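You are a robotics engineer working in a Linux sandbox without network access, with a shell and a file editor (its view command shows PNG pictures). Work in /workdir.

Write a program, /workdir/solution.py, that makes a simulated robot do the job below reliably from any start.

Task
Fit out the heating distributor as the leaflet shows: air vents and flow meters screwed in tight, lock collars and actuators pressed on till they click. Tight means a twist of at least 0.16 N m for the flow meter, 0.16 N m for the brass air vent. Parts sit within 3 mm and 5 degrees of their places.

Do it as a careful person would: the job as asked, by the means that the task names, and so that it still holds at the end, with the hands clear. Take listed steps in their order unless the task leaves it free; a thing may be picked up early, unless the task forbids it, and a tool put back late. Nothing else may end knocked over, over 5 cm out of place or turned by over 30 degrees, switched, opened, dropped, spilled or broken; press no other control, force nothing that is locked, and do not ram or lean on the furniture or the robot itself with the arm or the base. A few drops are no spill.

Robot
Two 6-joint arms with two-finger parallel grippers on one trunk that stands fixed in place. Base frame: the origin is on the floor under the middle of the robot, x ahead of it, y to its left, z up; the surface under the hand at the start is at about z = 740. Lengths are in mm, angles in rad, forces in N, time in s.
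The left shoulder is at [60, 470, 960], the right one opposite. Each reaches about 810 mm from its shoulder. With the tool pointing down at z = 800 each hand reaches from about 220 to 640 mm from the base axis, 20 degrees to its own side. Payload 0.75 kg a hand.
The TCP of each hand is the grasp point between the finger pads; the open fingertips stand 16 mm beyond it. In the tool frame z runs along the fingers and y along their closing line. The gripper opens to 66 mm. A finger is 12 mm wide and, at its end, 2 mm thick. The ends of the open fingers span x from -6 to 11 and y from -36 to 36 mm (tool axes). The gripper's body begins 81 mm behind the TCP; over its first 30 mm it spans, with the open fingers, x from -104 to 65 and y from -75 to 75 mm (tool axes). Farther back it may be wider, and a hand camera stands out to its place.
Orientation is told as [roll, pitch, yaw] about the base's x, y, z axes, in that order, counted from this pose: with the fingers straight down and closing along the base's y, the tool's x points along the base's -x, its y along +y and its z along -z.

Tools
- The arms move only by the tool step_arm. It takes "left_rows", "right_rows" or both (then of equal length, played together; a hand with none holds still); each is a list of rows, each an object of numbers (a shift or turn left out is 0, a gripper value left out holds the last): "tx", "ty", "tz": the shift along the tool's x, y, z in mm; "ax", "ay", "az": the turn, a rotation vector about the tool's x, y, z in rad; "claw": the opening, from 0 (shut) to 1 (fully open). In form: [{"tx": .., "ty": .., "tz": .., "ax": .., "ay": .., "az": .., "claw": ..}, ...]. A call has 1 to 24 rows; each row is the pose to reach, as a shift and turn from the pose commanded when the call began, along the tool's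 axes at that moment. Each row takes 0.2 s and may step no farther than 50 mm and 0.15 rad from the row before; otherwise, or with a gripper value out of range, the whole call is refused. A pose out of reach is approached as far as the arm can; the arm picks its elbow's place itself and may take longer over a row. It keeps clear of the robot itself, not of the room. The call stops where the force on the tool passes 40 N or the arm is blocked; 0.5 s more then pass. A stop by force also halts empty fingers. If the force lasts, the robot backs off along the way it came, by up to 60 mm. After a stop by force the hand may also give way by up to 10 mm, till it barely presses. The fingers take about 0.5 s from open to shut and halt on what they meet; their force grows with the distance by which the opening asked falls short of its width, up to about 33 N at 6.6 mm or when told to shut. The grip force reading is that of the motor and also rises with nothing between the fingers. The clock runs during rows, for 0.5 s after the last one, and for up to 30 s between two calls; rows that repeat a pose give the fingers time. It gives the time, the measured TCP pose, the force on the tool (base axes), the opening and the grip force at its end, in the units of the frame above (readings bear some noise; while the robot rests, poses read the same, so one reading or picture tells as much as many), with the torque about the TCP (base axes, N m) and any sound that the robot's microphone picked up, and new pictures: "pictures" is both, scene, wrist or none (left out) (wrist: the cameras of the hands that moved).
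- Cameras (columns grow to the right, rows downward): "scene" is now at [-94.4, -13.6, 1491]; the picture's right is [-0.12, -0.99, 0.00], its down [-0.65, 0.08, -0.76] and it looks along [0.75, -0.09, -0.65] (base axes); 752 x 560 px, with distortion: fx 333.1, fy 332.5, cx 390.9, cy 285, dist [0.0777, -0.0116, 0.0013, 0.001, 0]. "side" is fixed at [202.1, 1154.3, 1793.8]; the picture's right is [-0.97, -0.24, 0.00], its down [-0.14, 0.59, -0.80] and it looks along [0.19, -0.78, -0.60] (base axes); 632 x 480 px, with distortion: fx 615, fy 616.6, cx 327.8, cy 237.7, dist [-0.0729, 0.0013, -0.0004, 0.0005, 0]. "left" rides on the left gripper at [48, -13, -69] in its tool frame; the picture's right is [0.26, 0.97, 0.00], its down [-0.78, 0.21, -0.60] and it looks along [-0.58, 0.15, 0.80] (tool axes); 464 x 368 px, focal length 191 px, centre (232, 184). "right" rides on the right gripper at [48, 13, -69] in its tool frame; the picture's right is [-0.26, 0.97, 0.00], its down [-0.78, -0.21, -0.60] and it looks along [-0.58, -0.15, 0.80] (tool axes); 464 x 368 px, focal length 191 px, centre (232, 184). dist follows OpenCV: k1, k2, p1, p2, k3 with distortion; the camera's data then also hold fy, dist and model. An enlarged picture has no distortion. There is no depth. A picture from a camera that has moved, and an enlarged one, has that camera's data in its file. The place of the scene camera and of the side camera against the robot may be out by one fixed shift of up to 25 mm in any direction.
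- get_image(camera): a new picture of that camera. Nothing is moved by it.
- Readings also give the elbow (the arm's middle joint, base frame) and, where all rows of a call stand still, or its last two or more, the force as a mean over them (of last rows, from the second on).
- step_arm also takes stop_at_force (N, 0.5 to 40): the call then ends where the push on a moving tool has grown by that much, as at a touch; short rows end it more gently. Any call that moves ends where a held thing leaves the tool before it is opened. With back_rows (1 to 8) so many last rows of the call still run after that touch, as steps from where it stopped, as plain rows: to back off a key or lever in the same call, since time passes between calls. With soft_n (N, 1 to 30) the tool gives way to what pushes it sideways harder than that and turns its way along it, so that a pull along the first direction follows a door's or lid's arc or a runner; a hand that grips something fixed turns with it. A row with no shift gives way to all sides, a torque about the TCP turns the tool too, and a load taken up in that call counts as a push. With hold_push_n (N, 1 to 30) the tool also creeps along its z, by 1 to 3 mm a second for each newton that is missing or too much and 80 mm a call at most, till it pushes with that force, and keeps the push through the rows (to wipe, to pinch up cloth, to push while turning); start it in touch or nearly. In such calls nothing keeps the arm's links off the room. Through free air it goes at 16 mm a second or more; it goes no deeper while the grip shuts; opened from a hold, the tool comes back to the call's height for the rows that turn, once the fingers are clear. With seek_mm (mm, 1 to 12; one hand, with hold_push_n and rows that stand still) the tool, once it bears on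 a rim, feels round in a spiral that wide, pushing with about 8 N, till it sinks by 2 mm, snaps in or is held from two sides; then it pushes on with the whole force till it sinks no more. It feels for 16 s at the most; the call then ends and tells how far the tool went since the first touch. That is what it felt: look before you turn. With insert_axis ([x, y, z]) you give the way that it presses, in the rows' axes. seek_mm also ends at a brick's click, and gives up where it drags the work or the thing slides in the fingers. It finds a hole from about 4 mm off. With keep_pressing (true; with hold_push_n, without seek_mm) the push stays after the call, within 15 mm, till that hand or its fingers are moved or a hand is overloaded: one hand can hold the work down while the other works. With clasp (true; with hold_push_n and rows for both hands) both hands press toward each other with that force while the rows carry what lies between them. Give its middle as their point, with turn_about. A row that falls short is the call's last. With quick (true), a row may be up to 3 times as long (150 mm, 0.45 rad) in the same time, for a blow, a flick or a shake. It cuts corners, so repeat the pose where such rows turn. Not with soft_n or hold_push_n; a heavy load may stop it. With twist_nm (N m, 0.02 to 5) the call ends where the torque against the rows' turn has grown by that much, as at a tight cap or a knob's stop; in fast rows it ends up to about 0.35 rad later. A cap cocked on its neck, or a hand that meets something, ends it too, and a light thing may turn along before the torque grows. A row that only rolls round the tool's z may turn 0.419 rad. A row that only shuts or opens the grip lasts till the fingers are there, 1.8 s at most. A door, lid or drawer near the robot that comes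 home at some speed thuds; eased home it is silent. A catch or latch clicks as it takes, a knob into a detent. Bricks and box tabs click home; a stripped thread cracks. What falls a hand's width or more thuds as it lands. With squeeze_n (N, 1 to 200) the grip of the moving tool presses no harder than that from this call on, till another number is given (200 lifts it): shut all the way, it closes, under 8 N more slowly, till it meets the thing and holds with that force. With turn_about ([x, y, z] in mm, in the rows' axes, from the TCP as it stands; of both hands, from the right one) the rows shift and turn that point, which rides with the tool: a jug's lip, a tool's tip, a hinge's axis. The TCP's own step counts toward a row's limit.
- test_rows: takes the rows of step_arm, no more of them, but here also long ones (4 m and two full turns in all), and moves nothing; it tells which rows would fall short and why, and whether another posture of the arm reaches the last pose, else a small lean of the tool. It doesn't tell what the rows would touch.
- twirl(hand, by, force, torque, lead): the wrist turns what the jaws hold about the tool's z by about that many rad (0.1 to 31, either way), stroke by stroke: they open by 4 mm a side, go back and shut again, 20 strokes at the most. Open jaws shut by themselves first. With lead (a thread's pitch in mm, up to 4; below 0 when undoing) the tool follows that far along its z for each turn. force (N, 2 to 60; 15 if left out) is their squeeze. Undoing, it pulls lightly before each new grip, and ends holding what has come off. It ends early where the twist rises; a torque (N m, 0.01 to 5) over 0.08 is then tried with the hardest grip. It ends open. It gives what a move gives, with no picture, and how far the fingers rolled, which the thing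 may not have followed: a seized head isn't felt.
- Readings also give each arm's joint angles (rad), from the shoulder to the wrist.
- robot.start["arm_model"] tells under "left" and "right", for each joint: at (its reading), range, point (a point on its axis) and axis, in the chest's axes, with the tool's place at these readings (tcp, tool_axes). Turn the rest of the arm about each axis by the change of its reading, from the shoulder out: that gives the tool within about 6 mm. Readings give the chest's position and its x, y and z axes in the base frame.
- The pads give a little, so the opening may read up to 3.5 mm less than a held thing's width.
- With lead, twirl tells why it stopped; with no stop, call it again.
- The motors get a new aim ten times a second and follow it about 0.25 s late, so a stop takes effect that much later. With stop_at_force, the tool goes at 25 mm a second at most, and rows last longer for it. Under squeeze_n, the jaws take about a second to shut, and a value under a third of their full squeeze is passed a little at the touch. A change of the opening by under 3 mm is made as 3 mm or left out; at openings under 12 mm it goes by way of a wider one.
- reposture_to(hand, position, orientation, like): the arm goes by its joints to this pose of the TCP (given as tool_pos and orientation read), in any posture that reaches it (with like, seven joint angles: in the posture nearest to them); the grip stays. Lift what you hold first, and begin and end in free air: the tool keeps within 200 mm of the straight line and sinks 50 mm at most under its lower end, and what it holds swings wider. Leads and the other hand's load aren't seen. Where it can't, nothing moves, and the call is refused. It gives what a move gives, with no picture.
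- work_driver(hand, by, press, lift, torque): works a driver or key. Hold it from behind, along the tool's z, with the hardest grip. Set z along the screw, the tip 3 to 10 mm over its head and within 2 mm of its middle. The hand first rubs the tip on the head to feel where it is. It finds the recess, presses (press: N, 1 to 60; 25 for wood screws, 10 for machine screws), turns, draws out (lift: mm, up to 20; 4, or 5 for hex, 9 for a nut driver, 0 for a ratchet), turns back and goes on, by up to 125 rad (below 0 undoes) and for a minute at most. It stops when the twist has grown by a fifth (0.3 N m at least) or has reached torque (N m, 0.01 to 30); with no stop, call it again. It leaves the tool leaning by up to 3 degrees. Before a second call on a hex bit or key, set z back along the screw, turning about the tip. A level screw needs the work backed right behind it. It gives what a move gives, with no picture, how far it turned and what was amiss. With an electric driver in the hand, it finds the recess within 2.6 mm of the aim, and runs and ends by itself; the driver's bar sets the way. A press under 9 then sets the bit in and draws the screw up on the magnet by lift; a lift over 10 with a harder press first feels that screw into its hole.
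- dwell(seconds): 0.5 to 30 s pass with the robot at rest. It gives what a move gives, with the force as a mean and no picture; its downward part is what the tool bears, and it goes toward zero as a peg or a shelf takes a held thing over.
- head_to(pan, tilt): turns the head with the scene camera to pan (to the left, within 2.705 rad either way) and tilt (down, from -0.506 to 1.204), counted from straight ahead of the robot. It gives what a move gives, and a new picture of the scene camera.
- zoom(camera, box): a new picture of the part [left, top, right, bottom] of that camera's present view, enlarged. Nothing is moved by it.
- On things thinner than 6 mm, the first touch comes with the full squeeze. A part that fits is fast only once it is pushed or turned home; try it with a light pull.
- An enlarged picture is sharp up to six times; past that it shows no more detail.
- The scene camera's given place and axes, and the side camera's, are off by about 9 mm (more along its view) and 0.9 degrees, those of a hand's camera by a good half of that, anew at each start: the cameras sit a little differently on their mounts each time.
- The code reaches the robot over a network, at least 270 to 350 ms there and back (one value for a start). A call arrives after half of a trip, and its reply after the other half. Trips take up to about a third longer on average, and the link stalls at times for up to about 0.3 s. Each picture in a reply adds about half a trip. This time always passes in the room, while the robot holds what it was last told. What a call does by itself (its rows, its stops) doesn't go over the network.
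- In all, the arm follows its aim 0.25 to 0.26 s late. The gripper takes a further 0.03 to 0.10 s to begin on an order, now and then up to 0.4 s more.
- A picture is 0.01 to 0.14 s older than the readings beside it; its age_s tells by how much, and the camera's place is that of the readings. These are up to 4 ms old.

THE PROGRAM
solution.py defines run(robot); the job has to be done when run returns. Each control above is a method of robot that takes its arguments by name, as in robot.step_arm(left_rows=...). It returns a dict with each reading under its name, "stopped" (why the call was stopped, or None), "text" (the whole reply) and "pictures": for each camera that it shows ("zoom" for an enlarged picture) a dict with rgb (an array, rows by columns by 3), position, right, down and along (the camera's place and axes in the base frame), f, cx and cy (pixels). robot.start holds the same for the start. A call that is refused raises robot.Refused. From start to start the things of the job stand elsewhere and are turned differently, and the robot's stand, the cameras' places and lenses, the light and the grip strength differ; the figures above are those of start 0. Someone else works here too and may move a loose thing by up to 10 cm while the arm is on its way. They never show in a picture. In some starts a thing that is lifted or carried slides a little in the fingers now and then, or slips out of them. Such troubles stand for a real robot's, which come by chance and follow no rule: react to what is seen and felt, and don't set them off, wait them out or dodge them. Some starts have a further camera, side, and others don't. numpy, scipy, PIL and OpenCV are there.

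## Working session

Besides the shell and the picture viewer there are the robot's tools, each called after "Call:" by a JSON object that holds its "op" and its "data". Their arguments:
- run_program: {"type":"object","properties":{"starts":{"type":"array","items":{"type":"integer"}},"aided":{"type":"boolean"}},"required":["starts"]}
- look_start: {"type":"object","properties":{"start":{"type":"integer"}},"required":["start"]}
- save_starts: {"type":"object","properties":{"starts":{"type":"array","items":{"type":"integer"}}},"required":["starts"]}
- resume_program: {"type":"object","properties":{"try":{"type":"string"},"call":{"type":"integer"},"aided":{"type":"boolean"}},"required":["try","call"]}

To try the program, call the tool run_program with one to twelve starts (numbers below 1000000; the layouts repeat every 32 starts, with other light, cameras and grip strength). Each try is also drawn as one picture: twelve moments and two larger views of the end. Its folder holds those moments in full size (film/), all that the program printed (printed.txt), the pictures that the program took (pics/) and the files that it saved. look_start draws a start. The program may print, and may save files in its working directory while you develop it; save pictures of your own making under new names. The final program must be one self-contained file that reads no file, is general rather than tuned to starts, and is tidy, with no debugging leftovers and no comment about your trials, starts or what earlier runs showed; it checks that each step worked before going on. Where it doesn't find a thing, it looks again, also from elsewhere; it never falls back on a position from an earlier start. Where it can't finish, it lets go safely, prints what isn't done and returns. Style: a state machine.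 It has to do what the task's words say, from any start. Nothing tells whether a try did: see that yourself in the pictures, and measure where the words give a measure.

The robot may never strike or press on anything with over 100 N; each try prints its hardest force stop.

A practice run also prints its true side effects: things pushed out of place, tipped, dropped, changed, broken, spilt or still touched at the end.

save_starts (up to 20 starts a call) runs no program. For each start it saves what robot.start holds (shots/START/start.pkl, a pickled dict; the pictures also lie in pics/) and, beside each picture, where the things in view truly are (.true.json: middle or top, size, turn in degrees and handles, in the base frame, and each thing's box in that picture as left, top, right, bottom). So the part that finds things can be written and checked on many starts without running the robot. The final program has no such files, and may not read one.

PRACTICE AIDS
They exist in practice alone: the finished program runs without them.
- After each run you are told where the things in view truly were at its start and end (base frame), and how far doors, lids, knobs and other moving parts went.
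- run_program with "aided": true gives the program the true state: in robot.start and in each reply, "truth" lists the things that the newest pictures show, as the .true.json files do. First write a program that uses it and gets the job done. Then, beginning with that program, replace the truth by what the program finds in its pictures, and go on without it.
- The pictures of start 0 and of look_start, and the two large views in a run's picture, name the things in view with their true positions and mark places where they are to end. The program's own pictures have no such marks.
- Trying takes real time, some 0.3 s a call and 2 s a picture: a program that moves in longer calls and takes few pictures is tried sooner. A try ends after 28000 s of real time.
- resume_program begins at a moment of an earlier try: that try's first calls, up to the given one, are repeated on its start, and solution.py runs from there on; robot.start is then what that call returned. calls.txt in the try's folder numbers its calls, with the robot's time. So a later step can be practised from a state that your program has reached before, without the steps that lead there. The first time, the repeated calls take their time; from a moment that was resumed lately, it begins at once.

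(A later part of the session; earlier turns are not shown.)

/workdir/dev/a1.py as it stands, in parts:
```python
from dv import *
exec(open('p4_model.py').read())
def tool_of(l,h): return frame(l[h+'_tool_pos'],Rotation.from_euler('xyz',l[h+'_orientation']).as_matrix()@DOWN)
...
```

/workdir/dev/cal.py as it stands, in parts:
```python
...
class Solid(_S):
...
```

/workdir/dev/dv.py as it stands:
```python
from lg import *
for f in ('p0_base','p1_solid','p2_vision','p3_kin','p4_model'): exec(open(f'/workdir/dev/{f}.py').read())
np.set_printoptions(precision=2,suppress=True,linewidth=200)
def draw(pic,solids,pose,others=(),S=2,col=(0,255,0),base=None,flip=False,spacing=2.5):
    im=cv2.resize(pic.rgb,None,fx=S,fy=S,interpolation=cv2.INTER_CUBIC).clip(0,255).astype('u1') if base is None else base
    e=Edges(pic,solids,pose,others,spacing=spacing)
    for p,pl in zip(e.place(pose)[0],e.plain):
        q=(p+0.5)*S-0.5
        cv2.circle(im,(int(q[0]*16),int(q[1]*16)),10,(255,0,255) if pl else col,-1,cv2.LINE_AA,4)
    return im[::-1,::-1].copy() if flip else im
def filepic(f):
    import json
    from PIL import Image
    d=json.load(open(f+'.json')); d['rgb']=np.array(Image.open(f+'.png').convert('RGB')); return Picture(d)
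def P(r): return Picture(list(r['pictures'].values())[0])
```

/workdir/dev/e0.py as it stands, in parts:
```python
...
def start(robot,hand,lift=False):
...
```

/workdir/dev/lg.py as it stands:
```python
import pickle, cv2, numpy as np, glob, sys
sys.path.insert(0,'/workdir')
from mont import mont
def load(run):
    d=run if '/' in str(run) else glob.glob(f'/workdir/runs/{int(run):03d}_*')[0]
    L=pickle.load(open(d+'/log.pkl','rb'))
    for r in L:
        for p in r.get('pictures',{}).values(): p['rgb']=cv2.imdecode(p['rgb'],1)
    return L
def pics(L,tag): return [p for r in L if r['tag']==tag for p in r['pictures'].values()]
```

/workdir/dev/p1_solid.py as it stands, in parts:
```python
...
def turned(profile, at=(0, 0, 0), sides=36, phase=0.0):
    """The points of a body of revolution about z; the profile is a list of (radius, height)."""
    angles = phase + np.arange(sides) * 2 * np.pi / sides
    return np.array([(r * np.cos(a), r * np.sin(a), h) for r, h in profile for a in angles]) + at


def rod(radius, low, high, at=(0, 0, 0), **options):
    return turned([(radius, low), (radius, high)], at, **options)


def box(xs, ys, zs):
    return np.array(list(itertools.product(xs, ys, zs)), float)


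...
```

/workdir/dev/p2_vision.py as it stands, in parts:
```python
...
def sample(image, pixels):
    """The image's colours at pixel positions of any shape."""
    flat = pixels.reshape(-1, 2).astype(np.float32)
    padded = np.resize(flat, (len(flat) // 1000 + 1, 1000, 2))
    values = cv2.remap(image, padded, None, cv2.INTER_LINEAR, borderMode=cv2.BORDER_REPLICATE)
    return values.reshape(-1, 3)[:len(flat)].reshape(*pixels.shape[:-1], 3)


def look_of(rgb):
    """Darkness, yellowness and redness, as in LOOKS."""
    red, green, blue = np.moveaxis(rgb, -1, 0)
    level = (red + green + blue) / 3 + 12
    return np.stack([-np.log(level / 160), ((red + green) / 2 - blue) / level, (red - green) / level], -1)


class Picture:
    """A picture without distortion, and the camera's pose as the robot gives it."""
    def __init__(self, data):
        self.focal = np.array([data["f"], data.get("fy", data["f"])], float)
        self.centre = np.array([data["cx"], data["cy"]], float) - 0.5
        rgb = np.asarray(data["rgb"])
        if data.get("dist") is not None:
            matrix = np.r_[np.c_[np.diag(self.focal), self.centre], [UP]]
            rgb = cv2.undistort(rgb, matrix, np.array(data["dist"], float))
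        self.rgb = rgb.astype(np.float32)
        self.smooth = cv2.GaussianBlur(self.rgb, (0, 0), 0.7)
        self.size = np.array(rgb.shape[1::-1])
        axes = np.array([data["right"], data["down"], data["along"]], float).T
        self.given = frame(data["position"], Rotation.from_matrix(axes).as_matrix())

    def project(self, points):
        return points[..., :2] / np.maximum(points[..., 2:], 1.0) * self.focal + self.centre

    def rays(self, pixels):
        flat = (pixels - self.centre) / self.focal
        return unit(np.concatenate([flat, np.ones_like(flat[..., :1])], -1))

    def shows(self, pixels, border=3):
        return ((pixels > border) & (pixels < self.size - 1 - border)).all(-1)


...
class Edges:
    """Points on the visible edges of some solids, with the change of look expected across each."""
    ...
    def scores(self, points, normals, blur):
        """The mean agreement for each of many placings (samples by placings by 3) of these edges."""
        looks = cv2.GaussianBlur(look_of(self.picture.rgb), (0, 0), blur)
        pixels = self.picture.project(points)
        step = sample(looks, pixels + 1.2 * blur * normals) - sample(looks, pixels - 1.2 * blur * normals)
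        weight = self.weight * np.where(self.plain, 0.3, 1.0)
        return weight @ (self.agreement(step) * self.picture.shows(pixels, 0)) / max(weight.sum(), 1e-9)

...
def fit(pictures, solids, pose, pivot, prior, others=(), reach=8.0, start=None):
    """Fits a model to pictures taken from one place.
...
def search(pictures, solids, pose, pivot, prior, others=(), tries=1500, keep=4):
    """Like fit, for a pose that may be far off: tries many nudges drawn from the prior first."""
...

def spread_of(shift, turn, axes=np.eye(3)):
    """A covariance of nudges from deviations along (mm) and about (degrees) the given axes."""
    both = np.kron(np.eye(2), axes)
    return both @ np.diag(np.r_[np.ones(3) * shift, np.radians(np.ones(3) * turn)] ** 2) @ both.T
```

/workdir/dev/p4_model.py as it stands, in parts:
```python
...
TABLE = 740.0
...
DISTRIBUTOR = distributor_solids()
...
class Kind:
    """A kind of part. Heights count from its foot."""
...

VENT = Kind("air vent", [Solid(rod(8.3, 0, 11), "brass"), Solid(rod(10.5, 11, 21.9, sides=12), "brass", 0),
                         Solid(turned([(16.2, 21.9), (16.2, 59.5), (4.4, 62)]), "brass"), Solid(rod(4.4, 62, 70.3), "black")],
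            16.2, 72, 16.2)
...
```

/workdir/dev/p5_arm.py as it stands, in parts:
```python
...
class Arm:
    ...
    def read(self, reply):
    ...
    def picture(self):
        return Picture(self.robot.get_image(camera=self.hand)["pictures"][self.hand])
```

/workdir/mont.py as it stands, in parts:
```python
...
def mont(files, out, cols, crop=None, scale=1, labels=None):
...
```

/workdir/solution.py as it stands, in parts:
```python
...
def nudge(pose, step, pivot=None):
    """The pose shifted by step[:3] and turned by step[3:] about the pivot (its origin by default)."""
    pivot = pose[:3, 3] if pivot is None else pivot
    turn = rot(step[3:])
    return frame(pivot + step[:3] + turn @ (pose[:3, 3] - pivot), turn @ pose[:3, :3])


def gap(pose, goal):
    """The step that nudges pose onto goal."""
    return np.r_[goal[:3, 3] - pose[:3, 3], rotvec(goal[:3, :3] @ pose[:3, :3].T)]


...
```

View /workdir/m.png

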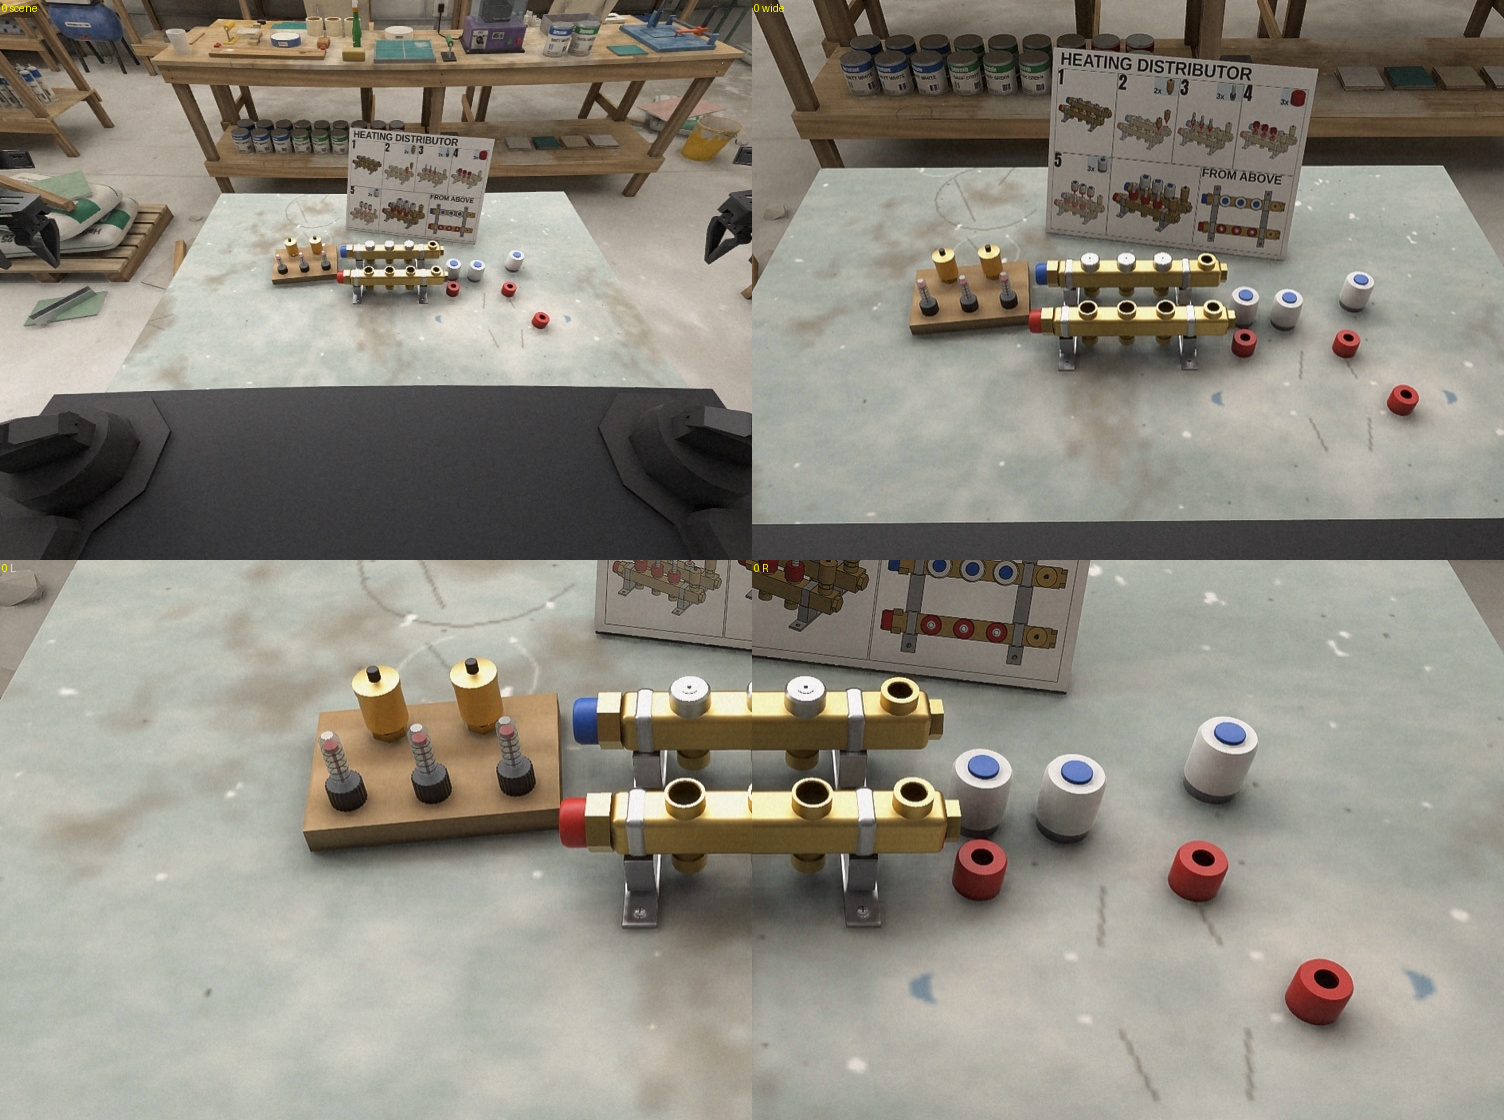

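View /workdir/m1.png

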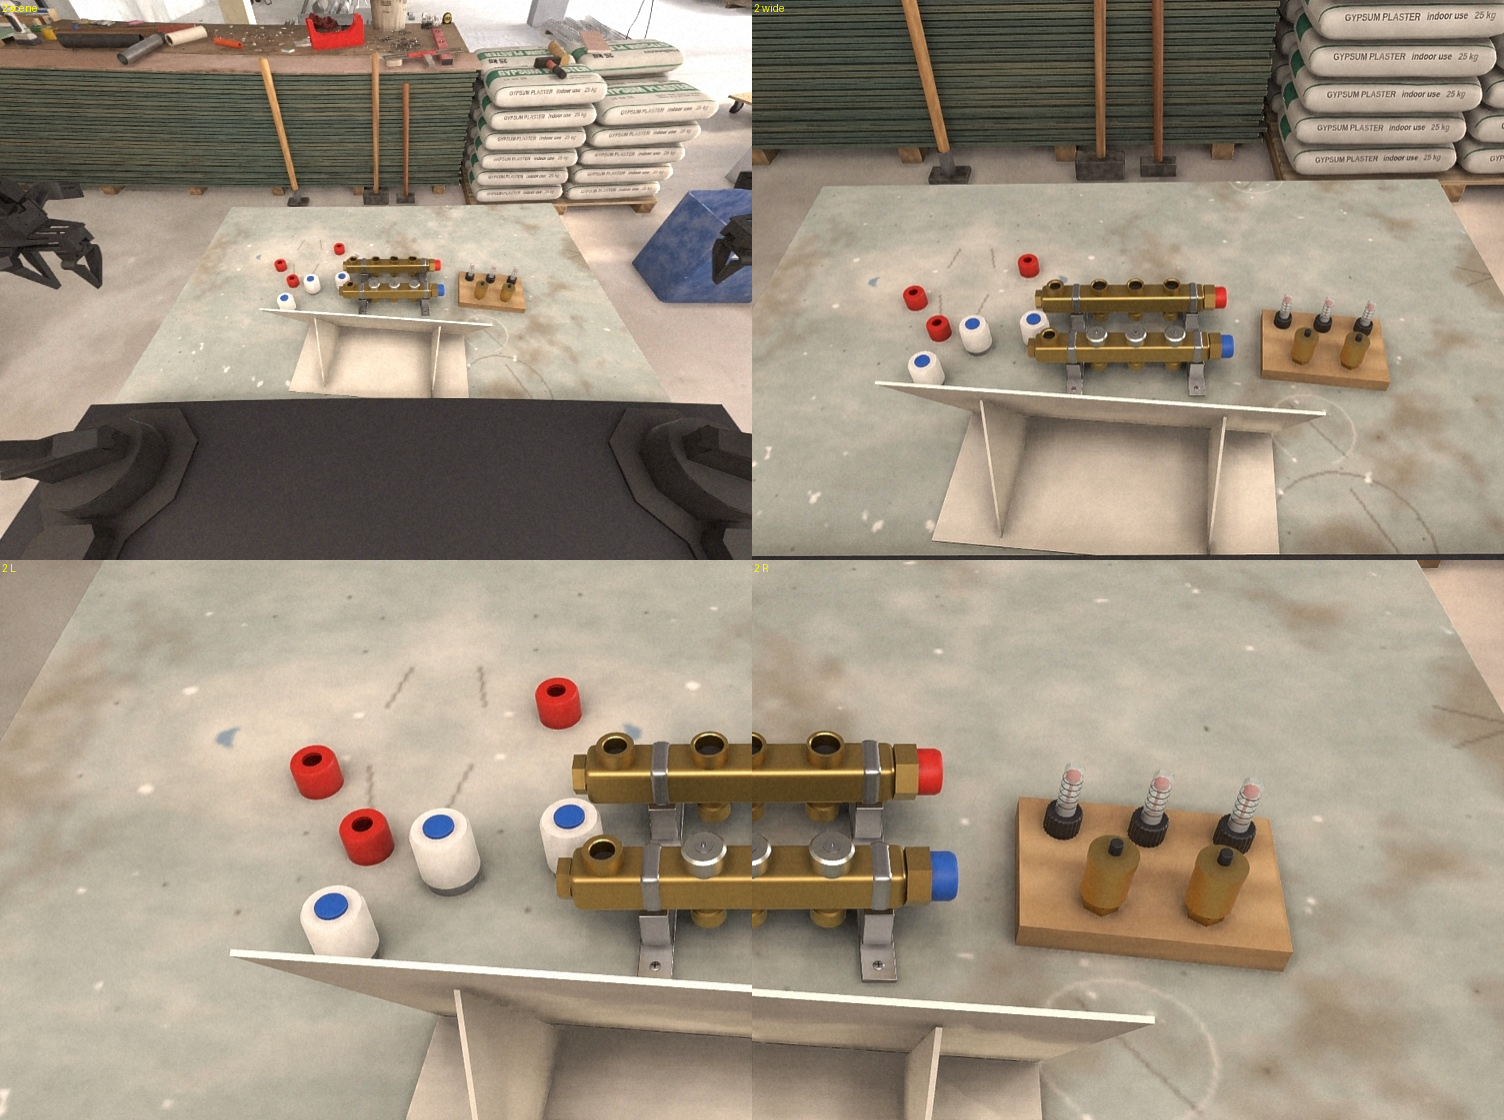

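```bash
cd /workdir/dev; export OMP_NUM_THREADS=1 OPENBLAS_NUM_THREADS=1; cat > m2.py <<'E'
from dv import *
import json
s=pickle.load(open('/workdir/shots/0/start.pkl','rb'))
print([ (j['at'],j['range']) for j in s['arm_model']['left']['joints']] if 'joints' in s['arm_model']['left'] else s['arm_model']['left'])
L=load('/workdir/runs/011_start0')
for r in L:
    if 'snap' in r['text']: print({k:v for k,v in r.items() if not k.startswith(('left','right','args','truth','pictures'))}); break
for n in range(20):
    T={}
    for f in glob.glob(f'/workdir/shots/{n}/pics/*.true.json'):
        for t in json.load(open(f))['things']: T[t['name']]=t
    L=load(f'/workdir/runs/{13+n//10:03d}_start{n}')
    for r in L:
        for t in r.get('truth') or []: T[t['name']]=t
    print(n,[(k[:7],T[k]['centre'],T[k]['size'],T[k]['yaw']) for k in T if k.startswith(('leaf','heat','dist','mani'))])
E
python3 m2.py
```

```text
{'at': [-0.70232, 0.04451, 0.00017, 1.62577, -0.0007, 1.50919, -0.7025], 'range': [[-3.05433, 3.05433], [-1.81514, 1.22173], [0.0, 0.0], [0.03491, 3.10669], [-3.05433, 3.05433], [-1.8326, 2.19911], [-3.05433, 3.05433]], 'point': [[60.0, 470.0, -48.0], [60.0, 470.0, 0.0], [60.0, 470.0, 0.0], [115.6, 517.0, 297.1], [267.5, 645.6, 277.2], [343.4, 709.9, 267.3], [340.4, 707.4, 162.6]], 'axis': [[0.0, 0.0, -1.0], [-0.646, 0.7633, 0.0], [0.0, 0.0, 0.0], [-0.646, 0.7633, 0.0], [-0.7595, -0.6428, 0.0992], [-0.646, 0.7634, 0.0007], [0.0293, 0.0239, 0.9993]], 'slides': [False, False, False, False, False, False, False], 'tcp': [337.7, 705.1, 67.7], 'tool_axes': [[-0.9996, -0.0002, 0.0285], [-0.0009, 0.9997, -0.0239], [-0.0285, -0.0239, -0.9993]]}
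{'stopped': None, 'time': 360.9, 'chest position': [-0.0, 0.1, 959.9], 'chest axes': [[1.0, 0.0001, 0.0001], [-0.0001, 1.0, -0.0002], [-0.0001, 0.0002, 1.0]], 'head pan, tilt': [-0.002, 0.848], 'heard': 'snap', 'name': 'step_arm', 'tag': 'port', 'text': 'heard: snap'}
0 []
1 []
2 []
3 []
4 []
5 []
6 []
7 []
8 []
9 []
10 [('leaflet', [800.0, -89.0, 873.0], [420.0, 193.0, 265.0], -90.0)]
11 []
12 []
13 []
14 []
15 []
16 [('leaflet', [781.0, -134.0, 873.0], [420.0, 193.0, 265.0], -106.0)]
17 []
18 []
19 []
```

```bash
cd /workdir/dev; export OMP_NUM_THREADS=1 OPENBLAS_NUM_THREADS=1; mkdir -p old; cp p*.py old/
cat > p0_base.py <<'E'
import itertools
from dataclasses import dataclass

import cv2
import numpy as np
from scipy.ndimage import maximum_filter, minimum_filter1d
from scipy.spatial import ConvexHull
from scipy.spatial.transform import Rotation

# ---------------------------------------------------------------------------
# Poses: 4 x 4 matrices, or arrays of them; mm and rad
# ---------------------------------------------------------------------------

SIDEWAYS, UP = np.eye(3)[1:]


def norm(vectors):
    return np.linalg.norm(vectors, axis=-1)


def unit(vectors):
    return vectors / np.maximum(norm(vectors), 1e-9)[..., None]


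def rot(vectors):
    vectors = np.array(vectors, float)
    return Rotation.from_rotvec(vectors.reshape(-1, 3)).as_matrix().reshape(*vectors.shape, 3)


def about(axis, angles):
    return rot(np.multiply.outer(angles, axis))


def rotvec(matrix):
    return Rotation.from_matrix(matrix).as_rotvec()


def frame(position=(0, 0, 0), axes=np.eye(3)):
    pose = np.zeros(np.broadcast_shapes(np.shape(position)[:-1], axes.shape[:-2]) + (4, 4))
    pose[..., :3, :3], pose[..., :3, 3], pose[..., 3, 3] = axes, position, 1
    return pose


def inv(pose):
    return frame(-pose[:3, :3].T @ pose[:3, 3], pose[:3, :3].T)


def apply(pose, points):
    """Points carried by a pose; a list of points gives one list for each of many poses."""
    shift = pose[..., :3, 3] if pose.ndim == 2 else pose[..., None, :3, 3]
    return np.asarray(points, float) @ np.swapaxes(pose[..., :3, :3], -1, -2) + shift


def nudge(pose, step, pivot=None):
    """The pose shifted by step[:3] and turned by step[3:] about the pivot (its origin by default)."""
    pivot = pose[:3, 3] if pivot is None else pivot
    turn = rot(step[3:])
    return frame(pivot + step[:3] + turn @ (pose[:3, 3] - pivot), turn @ pose[:3, :3])


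def gap(pose, goal):
    """The step that nudges pose onto goal."""
    return np.r_[goal[:3, 3] - pose[:3, 3], rotvec(goal[:3, :3] @ pose[:3, :3].T)]


def raised(pose, height):
    return frame(UP * height) @ pose


def bearing(vectors):
    return np.arctan2(vectors[..., 1], vectors[..., 0])

E
cat > p3_kin.py <<'E'

# ---------------------------------------------------------------------------
# The arms' kinematics
# ---------------------------------------------------------------------------

SIDE = {"left": 1, "right": -1}
SHOULDER = {hand: np.array([60.0, 470.0 * side, 960.0]) for hand, side in SIDE.items()}
UPPER_ARM, FOREARM, TOOL_LENGTH = 305.85, 300.0, 199.7
DOWN = np.diag([-1.0, 1.0, -1.0])


def aim(heading, tilt):
    """Tool axes with the fingers leaning `tilt` from straight down toward `heading`, closing level."""
    return about(UP, heading) @ about(-SIDEWAYS, tilt) @ DOWN


def forward(hand, joints):
    """The tool's pose, and a point on and the direction of each joint's axis.

    The joints are: turn of the base, dip of the upper arm, bend of the elbow, forearm roll, wrist bend, tool roll.
    """
    pose, points, axes = frame(SHOULDER[hand]), [], []
    for k, (axis, link) in enumerate(zip((2, 1, 1, 0, 1, 0), (0, UPPER_ARM, FOREARM, 0, 0, TOOL_LENGTH))):
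        points.append(pose[..., :3, 3])
        axes.append(pose[..., :3, axis])
        pose = pose @ frame(axes=about(np.eye(3)[axis], joints[..., k])) @ frame((link, 0, 0))
    return pose @ frame(axes=about(SIDEWAYS, np.pi / 2)), points, axes


def jacobian(hand, joints):
    """The tool's nudge for a unit turn of each joint, as columns."""
    pose, points, axes = forward(hand, joints)
    return np.c_[np.cross(axes, pose[:3, 3] - points), axes].T


def inverse(hand, pose):
    """The joints (elbow up, wrist bent down) for a pose; the arm is stretched toward one out of reach."""
    wrist = pose[..., :3, 3] - TOOL_LENGTH * pose[..., :3, 2] - SHOULDER[hand]
    bend = np.arccos(np.clip((norm(wrist) ** 2 - UPPER_ARM ** 2 - FOREARM ** 2) / (2 * UPPER_ARM * FOREARM), -1, 1))
    dip = (-np.arctan2(wrist[..., 2], norm(wrist[..., :2]))
           - np.arctan2(FOREARM * np.sin(bend), UPPER_ARM + FOREARM * np.cos(bend)))
    rest = about(SIDEWAYS, -dip - bend) @ about(UP, -bearing(wrist)) @ pose[..., :3, :3] @ about(SIDEWAYS, -np.pi / 2)
    return np.stack([bearing(wrist), dip, bend, np.arctan2(rest[..., 1, 0], -rest[..., 2, 0]),
                     np.arccos(np.clip(rest[..., 0, 0], -1, 1)), np.arctan2(rest[..., 0, 1], rest[..., 0, 2])], -1)

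E
python3 - <<'E'
s=open('p2_vision.py').read()
s=s.replace('''        self.given = frame(data["position"], Rotation.from_matrix(axes).as_matrix())
''','''        self.given = frame(data["position"], Rotation.from_matrix(axes).as_matrix())
        self.blurred = {}

    def looks(self, pixels, blur):
        if blur not in self.blurred:
            self.blurred[blur] = cv2.GaussianBlur(look_of(self.rgb), (0, 0), blur)
        return sample(self.blurred[blur], pixels)
''')
s=s.replace('''        looks = cv2.GaussianBlur(look_of(self.picture.rgb), (0, 0), blur)
        pixels = self.picture.project(points)
        step = sample(looks, pixels + 1.2 * blur * normals) - sample(looks, pixels - 1.2 * blur * normals)
''','''        pixels, across = self.picture.project(points), 1.2 * blur * normals
        step = self.picture.looks(pixels + across, blur) - self.picture.looks(pixels - across, blur)
''')
s=s.replace('''def spread_of(''','''def scan(picture, solids, poses, blur):
    """How well the picture bears out each of many poses (in the camera's frame) in which a model looks alike."""
    middle = poses[picture.shows(picture.project(poses[:, :3, 3])).argsort(kind="stable")]
    middle = middle[norm(picture.project(middle[:, :3, 3]) - picture.size / 2).argmin()]
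    edges = Edges(picture, solids, middle, spacing=3 * blur)
    scores = []
    for some in np.array_split(poses, len(poses) // 3000 + 1):
        points = apply(some, edges.points).swapaxes(0, 1)
        ahead = apply(some, edges.points + 0.05 * edges.tangents).swapaxes(0, 1)
        along = unit(picture.project(ahead) - picture.project(points))
        scores.append(edges.scores(points, along[..., ::-1] * (-1, 1), blur))
    return np.concatenate(scores)


def spread_of(''')
s=s.replace('''    middle = poses[picture.shows(picture.project(poses[:, :3, 3])).argsort(kind="stable")]
    middle = middle[norm(picture.project(middle[:, :3, 3]) - picture.size / 2).argmin()]
''','''    middle = poses[norm(picture.project(poses[:, :3, 3]) - picture.size / 2).argmin()]
''')
open('p2_vision.py','w').write(s)
s=open('p4_model.py').read()
i=s.index('VENT = Kind')
s=s[:i]+'''VENT = Kind("air vent", [Solid(rod(7.95, 0, 10), "brass"), Solid(rod(11, 10, 18, sides=12), "brass", 0),
                         Solid(turned([(13, 18), (15.8, 21.15), (15.8, 52.7)]), "brass"),
                         Solid(turned([(16.5, 52.7), (16.5, 58.9), (5, 62.5)]), "brass")], 16.5, 72, 16.2)
METER = Kind("flow meter", [Solid(rod(10, 0, 10.6), "brass"), Solid(rod(12.9, 10.6, 27.5), "black"),
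                            Solid(turned([(6.9, 27.5), (6.9, 69), (3.5, 74)]), "glass", 0.5)],
             12.9, 74, 12.9)
COLLAR = Kind("lock collar", [Solid(turned([(17.1, 0), (17.5, 22.6), (15.9, 26)]), "red"), Solid(rod(7.4, 26, 26.05), "hole")], 17.5, 26, 17.3)
ACTUATOR = Kind("actuator", [Solid(rod(19.4, 0, 11), "grey"), Solid(turned([(21.5, 11), (21.5, 47.9), (19.55, 52.1)]), "white"),
                             Solid(rod(10.75, 52.1, 55), "blue")], 21.5, 55, 21.2)
'''
open('p4_model.py','w').write(s)
E
cat > s1.py <<'E'
from dv import *
import time
def grid(xs,ys,step,z=TABLE):
    return np.stack(np.meshgrid(np.arange(*xs,step),np.arange(*ys,step),[z],indexing='ij'),-1)[:,:,0]
R={}
for n in range(20):
    L=load(f'/workdir/runs/{13+n//10:03d}_start{n}')
    wide,dist=[Picture(pics(L,t)[0]) for t in('wide','dist')]
    t0=time.time(); C=wide.given; spots=grid((400,720),(-200,200),10).reshape(-1,3); best=[]
    for yaw in np.radians(np.arange(0,360,10)):
        poses=frame(spots,about(UP,yaw)); s=scan(wide,DISTRIBUTOR,inv(C)@poses,3.0); best.append((s.max(),poses[s.argmax()],yaw))
    best.sort(key=lambda b:-b[0]); t1=time.time()
    fs=[]
    for s,W,_ in best[:3]:
        T=inv(C)@W
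        fs.append(search([wide],DISTRIBUTOR,T,apply(T,[0,0,50]),spread_of([10,10,15],[1,1,4],C[:3,:3].T)))
    f=max(fs,key=lambda f:f.score)
    W0=C@f.pose; W=frame([*W0[:2,3],TABLE],about(UP,bearing(W0[:3,0])))
    T=f.pose
    g=fit([dist],DISTRIBUTOR,T,apply(T,[0,0,50]),spread_of([10,10,15],[1,1,4],C[:3,:3].T))
    W1=C@g.pose; W=frame([*W1[:2,3],TABLE],about(UP,bearing(W1[:3,0])))
    R[n]=dict(W=W,cam=W@inv(g.pose))
    print(n,[(round(b[0],2),round(np.degrees(b[2]))) for b in best[:4]],[round(f.score,2) for f in fs],round(g.score,2),W1[:3,3],np.degrees(rotvec(W1[:3,:3])),'%.1f %.1f'%(t1-t0,time.time()-t1))
pickle.dump(R,open('s1.pkl','wb'))
E
python3 s1.py
```

```text
0 [(np.float64(0.68), 0), (np.float64(0.43), 180), (np.float64(0.41), 10), (np.float64(0.36), 350)] [np.float64(0.47), np.float64(0.24), np.float64(0.47)] 0.41 [550.98   2.92 768.02] [ 0.01 -0.09  0.44] 6.0 1.6
1 [(np.float64(0.74), 0), (np.float64(0.39), 180), (np.float64(0.37), 10), (np.float64(0.35), 350)] [np.float64(0.44), np.float64(0.21), np.float64(0.44)] 0.4 [531.25  -9.6  750.35] [-0.26  0.26  0.17] 7.7 1.7
2 [(np.float64(0.78), 180), (np.float64(0.46), 0), (np.float64(0.4), 190), (np.float64(0.34), 170)] [np.float64(0.45), np.float64(0.25), np.float64(0.45)] 0.42 [521.93 -11.35 743.56] [  0.98   1.38 179.71] 6.4 1.6
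3 [(np.float64(0.73), 0), (np.float64(0.41), 180), (np.float64(0.36), 350), (np.float64(0.35), 10)] [np.float64(0.45), np.float64(0.22), np.float64(0.45)] 0.4 [558.61 -28.11 744.13] [-0.56  0.32 -0.58] 6.4 1.7
4 [(np.float64(0.7), 0), (np.float64(0.38), 180), (np.float64(0.38), 350), (np.float64(0.35), 270)] [np.float64(0.48), np.float64(0.23), np.float64(0.47)] 0.41 [552.4   -0.87 763.54] [ 1.33 -0.86 -0.28] 6.6 1.8
5 [(np.float64(0.68), 0), (np.float64(0.39), 180), (np.float64(0.38), 10), (np.float64(0.36), 350)] [np.float64(0.47), np.float64(0.23), np.float64(0.47)] 0.42 [557.04 -28.46 727.19] [-0.81  0.54 -0.14] 7.3 1.7
6 [(np.float64(0.75), 0), (np.float64(0.4), 180), (np.float64(0.37), 10), (np.float64(0.36), 350)] [np.float64(0.45), np.float64(0.22), np.float64(0.44)] 0.41 [540.65  -8.08 755.03] [-0.09  0.46  0.25] 6.5 1.7
7 [(np.float64(0.7), 0), (np.float64(0.44), 180), (np.float64(0.38), 350), (np.float64(0.37), 10)] [np.float64(0.45), np.float64(0.24), np.float64(0.45)] 0.41 [575.27 -15.01 747.22] [-0.07 -0.03 -0.54] 6.5 1.9
8 [(np.float64(0.73), 0), (np.float64(0.4), 180), (np.float64(0.38), 350), (np.float64(0.37), 90)] [np.float64(0.48), np.float64(0.24), np.float64(0.48)] 0.42 [545.8   -5.97 736.28] [0.94 0.47 0.02] 6.5 1.9
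9 [(np.float64(0.62), 0), (np.float64(0.4), 180), (np.float64(0.37), 10), (np.float64(0.34), 190)] [np.float64(0.46), np.float64(0.22), np.float64(0.45)] 0.4 [562.19 -13.96 780.42] [-0.16 -1.07  0.66] 6.6 1.9
10 [(np.float64(0.7), 0), (np.float64(0.4), 180), (np.float64(0.4), 350), (np.float64(0.38), 10)] [np.float64(0.49), np.float64(0.24), np.float64(0.48)] 0.41 [531.39 -23.54 754.21] [-0.15  0.15 -0.55] 7.4 1.8
11 [(np.float64(0.81), 180), (np.float64(0.42), 0), (np.float64(0.4), 190), (np.float64(0.36), 170)] [np.float64(0.45), np.float64(0.25), np.float64(0.45)] 0.43 [554.73  20.87 743.05] [  -0.3    -0.35 -179.52] 6.8 1.7
12 [(np.float64(0.72), 0), (np.float64(0.4), 10), (np.float64(0.37), 350), (np.float64(0.36), 180)] [np.float64(0.46), np.float64(0.46), np.float64(0.46)] 0.41 [556.02  -1.32 739.21] [0.19 0.02 0.89] 7.0 1.9
13 [(np.float64(0.64), 0), (np.float64(0.4), 180), (np.float64(0.37), 10), (np.float64(0.37), 190)] [np.float64(0.46), np.float64(0.22), np.float64(0.46)] 0.42 [545.52   0.71 773.92] [ 0.27 -0.87 -0.64] 6.3 1.6
14 [(np.float64(0.75), 0), (np.float64(0.39), 180), (np.float64(0.37), 10), (np.float64(0.36), 350)] [np.float64(0.48), np.float64(0.23), np.float64(0.48)] 0.41 [548.81 -18.97 763.15] [-0.36  0.31 -0.24] 6.9 1.8
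15 [(np.float64(0.79), 0), (np.float64(0.44), 180), (np.float64(0.38), 350), (np.float64(0.36), 10)] [np.float64(0.46), np.float64(0.24), np.float64(0.46)] 0.41 [539.68 -28.11 740.13] [-0.48  0.8  -0.47] 6.3 1.9
16 [(np.float64(0.66), 0), (np.float64(0.35), 180), (np.float64(0.35), 10), (np.float64(0.34), 350)] [np.float64(0.47), np.float64(0.23), np.float64(0.47)] 0.42 [540.51  26.32 747.69] [0.98 0.66 0.6 ] 6.6 1.8
17 [(np.float64(0.76), 0), (np.float64(0.4), 180), (np.float64(0.39), 10), (np.float64(0.35), 350)] [np.float64(0.46), np.float64(0.22), np.float64(0.46)] 0.41 [532.69  18.4  750.54] [0.09 0.28 1.23] 6.8 1.7
18 [(np.float64(0.79), 0), (np.float64(0.43), 180), (np.float64(0.37), 350), (np.float64(0.37), 10)] [np.float64(0.46), np.float64(0.24), np.float64(0.46)] 0.41 [571.71  -7.71 735.8 ] [-0.31 -0.02  0.35] 6.6 1.8
19 [(np.float64(0.66), 0), (np.float64(0.38), 180), (np.float64(0.38), 10), (np.float64(0.36), 350)] [np.float64(0.45), np.float64(0.23), np.float64(0.45)] 0.41 [550.51  -5.14 747.79] [0.25 0.03 0.09] 5.8 1.9
```

```bash
cd /workdir/dev; export OMP_NUM_THREADS=1 OPENBLAS_NUM_THREADS=1
cat > s2.py <<'E'
from dv import *
import time
def grid(xs,ys,step,z=TABLE):
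    return np.stack(np.meshgrid(np.arange(*xs,step),np.arange(*ys,step),[z],indexing='ij'),-1)[:,:,0]
R=pickle.load(open('s1.pkl','rb'))
KEY={'vent':VENT,'meter':METER,'collar':COLLAR,'actuator':ACTUATOR}
for n in map(int,sys.argv[1:]):
    L=load(f'/workdir/runs/{13+n//10:03d}_start{n}')
    tr=[r['truth'] for r in L if r['tag']=='wide'][0]
    C=R[n]['cam']; W=R[n]['W']; t0=time.time()
    tiles=[Picture(pics(L,t)[0]) for t in('L','R')]
    out=[]
    for key,kind in KEY.items():
        z=TABLE+11*(kind in(VENT,METER)); cands=[]
        for pic in tiles:
            G=grid((280,820),(-620,620),3,z); P=G.reshape(-1,3)
            vis=pic.shows(pic.project(apply(inv(C),P+UP*kind.height/2)),5)
            poses=frame(P[vis],about(UP,bearing(P[vis]-C[:3,3])))
            S=np.zeros(len(P)); S[vis]=scan(pic,kind.solids,inv(C)@poses,2.0); S=S.reshape(G.shape[:2])
            pk=np.argwhere((S==maximum_filter(S,9))&(S>0.1)); pk=sorted(pk,key=lambda k:-S[tuple(k)])[:6]
            for k in pk:
                T=inv(C)@frame(G[tuple(k)])
                f=fit([pic],kind.solids,T,T[:3,3],spread_of([4,4,1],.3,C[:3,:3].T),[(DISTRIBUTOR,inv(C)@W)],reach=5)
                cands.append((S[tuple(k)],f.score,f.count,(C@f.pose)[:3,3]))
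        T=np.array([t['centre'][:2] for t in tr if key in t['name']])
        if key=='vent': off=np.mean([c[3][:2] for c in sorted(cands,key=lambda c:-c[0])[:2]],0)-T.mean(0)
        good=[c for c in cands if norm(c[3][:2]-off-T).min()<14]; bad=[c for c in cands if norm(c[3][:2]-off-T).min()>=14]
        out.append(f"{key[:3]} "+' '.join('%.2f/%.2f'%c[:2] for c in good)+' | %.2f/%.2f'%(max(c[0] for c in bad),max(c[1] for c in bad))+' e%.0f'%max([norm(c[3][:2]-off-T).min() for c in good]))
    print(n,off,' ; '.join(out),'%.0fs'%(time.time()-t0))
E
python3 s2.py 0 1 2 3 4 5 6 7 8 9 > a.txt & python3 s2.py 10 11 12 13 14 15 16 17 18 19 > b.txt; wait; cat a.txt b.txt
```

```text
Traceback (most recent call last):
  File "/workdir/dev/s2.py", line 28, in <module>
    out.append(f"{key[:3]} "+' '.join('%.2f/%.2f'%c[:2] for c in good)+' | %.2f/%.2f'%(max(c[0] for c in bad),max(c[1] for c in bad))+' e%.0f'%max([norm(c[3][:2]-off-T).min() for c in good]))
                                                                                                                                               ~~~^^^^^^^^^^^^^^^^^^^^^^^^^^^^^^^^^^^^^^^^^^^^
ValueError: max() iterable argument is empty
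Traceback (most recent call last):
  File "/workdir/dev/s2.py", line 28, in <module>
    out.append(f"{key[:3]} "+' '.join('%.2f/%.2f'%c[:2] for c in good)+' | %.2f/%.2f'%(max(c[0] for c in bad),max(c[1] for c in bad))+' e%.0f'%max([norm(c[3][:2]-off-T).min() for c in good]))
                                                                                                                                               ~~~^^^^^^^^^^^^^^^^^^^^^^^^^^^^^^^^^^^^^^^^^^^^
ValueError: max() iterable argument is empty
```

```bash
cd /workdir/dev; export OMP_NUM_THREADS=1 OPENBLAS_NUM_THREADS=1
python3 - <<'E'
s=open('s2.py').read()
s=s.replace("        if key=='vent': off=np.mean([c[3][:2] for c in sorted(cands,key=lambda c:-c[0])[:2]],0)-T.mean(0)\n","        off=W[:2,3]-[550,-10] if n not in(2,11) else W[:2,3]-[550,10]\n")
s=s.replace("<14","<22").replace(">=14",">=22").replace("' e%.0f'%max([norm(c[3][:2]-off-T).min() for c in good])","' e'+str(np.mean([(c[3][:2]-off-T)[norm(c[3][:2]-off-T).argmin()] for c in good] or [[0,0]],0).round())")
open('s2.py','w').write(s)
E
python3 s2.py 0 1 2 3 4 5 6 7 8 9 > a.txt & python3 s2.py 10 11 12 13 14 15 16 17 18 19 > b.txt; wait; cat a.txt b.txt
```

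```text
0 [ 0.98 12.92] ven 0.58/0.40 0.57/0.37 | 0.61/0.27 e[-1.  0.] ; met 0.70/0.42 0.69/0.47 0.67/0.43 | 0.55/0.21 e[-2. -1.] ; col 1.00/0.69 0.99/0.70 0.97/0.68 | 0.59/0.20 e[1. 0.] ; act 0.89/0.57 0.89/0.58 0.81/0.54 | 0.50/0.18 e[2. 1.] 9s
1 [-18.75   0.4 ] ven 0.50/0.32 0.49/0.33 | 0.60/0.30 e[0. 0.] ; met 0.69/0.55 0.68/0.48 0.63/0.48 | 0.53/0.24 e[-1. -1.] ; col 1.00/0.70 1.00/0.71 0.99/0.70 | 0.50/0.17 e[0. 0.] ; act 0.86/0.54 0.83/0.53 0.81/0.54 | 0.51/0.21 e[0. 1.] 9s
2 [-28.07 -21.35] ven 0.41/0.24 0.39/0.23 | 0.66/0.30 e[-1.  0.] ; met 0.71/0.41 0.67/0.47 0.66/0.35 | 0.53/0.21 e[-2.  0.] ; col 0.99/0.67 0.99/0.68 0.99/0.68 | 0.56/0.18 e[ 0. -1.] ; act 0.81/0.52 0.56/0.37 0.49/0.56 | 0.46/0.16 e[-0. -1.] 8s
3 [  8.61 -18.11] ven 0.46/0.29 0.43/0.27 | 0.67/0.30 e[4. 0.] ; met 0.72/0.45 0.67/0.45 0.64/0.45 | 0.51/0.21 e[3. 1.] ; col 1.00/0.70 1.00/0.71 0.97/0.69 | 0.52/0.17 e[-3.  2.] ; act 0.93/0.61 0.91/0.58 0.81/0.52 | 0.48/0.18 e[-4.  0.] 8s
4 [2.4  9.13] ven 0.50/0.30 0.48/0.32 | 0.65/0.31 e[3. 0.] ; met 0.67/0.46 0.65/0.44 0.65/0.46 | 0.52/0.17 e[ 2. -0.] ; col 1.00/0.70 1.00/0.69 0.99/0.70 | 0.50/0.19 e[-2.  2.] ; act 0.89/0.58 0.87/0.59 0.86/0.55 | 0.48/0.18 e[-2.  1.] 8s
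5 [  7.04 -18.46] ven 0.46/0.30 0.44/0.28 | 0.68/0.32 e[ 1. -0.] ; met 0.63/0.49 0.61/0.52 0.61/0.46 | 0.53/0.21 e[ 0. -0.] ; col 1.00/0.71 1.00/0.70 1.00/0.69 | 0.49/0.17 e[-1.  1.] ; act 0.88/0.54 0.88/0.53 0.85/0.61 | 0.51/0.21 e[-1.  1.] 8s
6 [-9.35  1.92] ven 0.50/0.33 0.49/0.31 | 0.61/0.29 e[-0. -1.] ; met 0.72/0.43 0.69/0.49 0.66/0.46 | 0.58/0.21 e[-1. -1.] ; col 1.00/0.70 1.00/0.72 0.99/0.70 | 0.53/0.17 e[1. 0.] ; act 0.88/0.60 0.85/0.57 0.85/0.56 | 0.49/0.21 e[1. 1.] 10s
7 [25.27 -5.01] ven 0.62/0.35 0.61/0.35 | 0.64/0.32 e[3. 0.] ; met 0.63/0.45 0.62/0.43 0.58/0.40 | 0.53/0.20 e[2. 1.] ; col 1.00/0.71 1.00/0.70 1.00/0.72 | 0.51/0.17 e[-4.  2.] ; act 0.91/0.58 0.90/0.57 0.90/0.57 | 0.48/0.27 e[-3.  0.] 8s
8 [-4.2   4.03] ven 0.53/0.34 0.53/0.37 | 0.63/0.32 e[ 1. -0.] ; met 0.73/0.44 0.72/0.44 0.70/0.43 | 0.52/0.21 e[-0. -0.] ; col 1.00/0.70 1.00/0.69 1.00/0.71 | 0.50/0.21 e[-0.  1.] ; act 0.89/0.57 0.89/0.60 0.86/0.59 | 0.49/0.18 e[-1.  1.] 7s
9 [12.19 -3.96] ven 0.63/0.40 0.57/0.28 | 0.60/0.29 e[1. 2.] ; met 0.63/0.43 0.62/0.48 0.61/0.52 | 0.59/0.54 e[-3.  0.] ; col 1.00/0.70 1.00/0.69 0.99/0.70 | 0.57/0.24 e[3. 0.] ; act 0.87/0.56 0.86/0.57 0.83/0.53 | 0.48/0.16 e[3. 2.] 9s
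10 [-18.61 -13.54] ven 0.57/0.38 0.56/0.37 | 0.62/0.43 e[ 4. -0.] ; met 0.71/0.44 0.65/0.44 0.65/0.45 | 0.51/0.49 e[ 3. -0.] ; col 1.00/0.70 0.87/0.70 0.83/0.72 | 0.53/0.19 e[-3.  2.] ; act 0.87/0.59 0.87/0.59 0.82/0.57 | 0.48/0.17 e[-4.  1.] 9s
11 [ 4.73 10.87] ven 0.42/0.24 0.41/0.22 | 0.64/0.29 e[ 3. -0.] ; met 0.74/0.43 0.69/0.38 0.56/0.25 | 0.50/0.22 e[-0.  2.] ; col 0.99/0.68 0.99/0.67 0.98/0.69 | 0.55/0.18 e[-4.  0.] ; act 0.82/0.52 0.81/0.59 0.77/0.58 | 0.40/0.14 e[-3. -1.] 9s
12 [6.02 8.68] ven 0.51/0.32 0.50/0.33 | 0.67/0.35 e[-3.  0.] ; met 0.74/0.51 0.71/0.43 0.70/0.44 | 0.56/0.32 e[-4. -2.] ; col 1.00/0.69 1.00/0.69 1.00/0.70 | 0.48/0.23 e[ 3. -2.] ; act 0.86/0.56 0.85/0.55 0.83/0.56 | 0.50/0.20 e[4. 1.] 8s
13 [-4.48 10.71] ven 0.54/0.31 0.49/0.30 | 0.63/0.31 e[ 4. -0.] ; met 0.66/0.47 0.65/0.46 0.63/0.51 | 0.52/0.20 e[ 3. -0.] ; col 1.00/0.71 1.00/0.71 1.00/0.70 | 0.48/0.19 e[-4.  2.] ; act 0.86/0.53 0.84/0.57 0.84/0.54 | 0.43/0.17 e[-4.  0.] 9s
14 [-1.19 -8.97] ven 0.50/0.34 0.49/0.33 | 0.70/0.30 e[3. 0.] ; met 0.68/0.52 0.67/0.47 0.66/0.49 | 0.56/0.26 e[1. 0.] ; col 1.00/0.70 1.00/0.69 1.00/0.68 | 0.49/0.21 e[-2.  2.] ; act 0.88/0.57 0.86/0.56 0.84/0.57 | 0.46/0.33 e[-2.  1.] 9s
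15 [-10.32 -18.11] ven 0.61/0.38 0.55/0.35 | 0.61/0.30 e[ 3. -1.] ; met 0.76/0.45 0.73/0.44 0.72/0.45 | 0.55/0.22 e[ 3. -1.] ; col 1.00/0.69 1.00/0.70 0.99/0.70 | 0.57/0.19 e[-3.  2.] ; act 0.89/0.57 0.87/0.57 0.76/0.57 | 0.52/0.15 e[-3.  0.] 9s
16 [-9.49 36.32] ven 0.52/0.25 0.52/0.33 | 0.63/0.31 e[-0.  2.] ; met 0.69/0.41 0.68/0.42 0.65/0.43 | 0.52/0.23 e[-3. -0.] ; col 1.00/0.71 1.00/0.72 1.00/0.71 | 0.54/0.20 e[ 2. -0.] ; act 0.88/0.57 0.88/0.58 0.87/0.55 | 0.51/0.17 e[3. 1.] 8s
17 [-17.31  28.4 ] ven 0.56/0.37 0.55/0.34 | 0.66/0.30 e[-4. -1.] ; met 0.70/0.43 0.68/0.47 0.66/0.49 | 0.50/0.22 e[-5. -4.] ; col 1.00/0.70 1.00/0.70 0.99/0.69 | 0.49/0.17 e[ 5. -2.] ; act 0.90/0.56 0.90/0.57 0.89/0.56 | 0.51/0.16 e[6. 2.] 9s
18 [21.71  2.29] ven 0.61/0.36 0.59/0.33 | 0.69/0.30 e[-1. -1.] ; met 0.74/0.45 0.72/0.46 0.71/0.46 | 0.52/0.24 e[-1. -1.] ; col 1.00/0.69 1.00/0.69 1.00/0.69 | 0.51/0.18 e[1. 0.] ; act 0.87/0.57 0.86/0.53 0.82/0.60 | 0.52/0.18 e[1. 1.] 8s
19 [0.51 4.86] ven 0.47/0.30 0.47/0.30 | 0.69/0.32 e[-0. -0.] ; met 0.70/0.48 0.65/0.43 0.61/0.46 | 0.55/0.29 e[-0. -1.] ; col 1.00/0.71 1.00/0.71 1.00/0.72 | 0.51/0.21 e[-0.  1.] ; act 0.91/0.55 0.91/0.57 0.90/0.58 | 0.49/0.21 e[0. 1.] 8s
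```

```bash
cd /workdir/dev; export OMP_NUM_THREADS=1 OPENBLAS_NUM_THREADS=1
cat > s3.py <<'E'
from dv import *
R=pickle.load(open('s1.pkl','rb'))
ims=[]
def leaflet(xb=-96,xt=-27,top=265,xe=96):
    return [Solid(np.r_[box((xb,xb+4),(-210,210),(2,)),box((xt,xt+4),(-210,210),(top,))],'white'),Solid(box((xb,xe),(-210,210),(0,3)),'white')]
for n,c,yaw in((10,(800,-89),0),(16,(781,-134),-16),(2,None,0),(11,None,0)):
    L=load(f'/workdir/runs/{13+n//10:03d}_start{n}'); C=R[n]['cam']; W=R[n]['W']
    pic=Picture(pics(L,'wide')[0])
    if c:
        P=W@frame((c[0]-550,c[1]+10,0),about(UP,np.radians(yaw)))
        im=draw(pic,leaflet(),inv(C)@P,S=2,spacing=4)[:700,400:1300]
    else: im=cv2.resize(pic.rgb,None,fx=2,fy=2).astype('u1')[420:,200:1400]; im=cv2.resize(im,(900,526))
    ims.append(cv2.copyMakeBorder(im,0,700-im.shape[0],0,0,0))
mont(ims,'/workdir/m.png',2)
E
python3 s3.py
```

```text
(no output)
```

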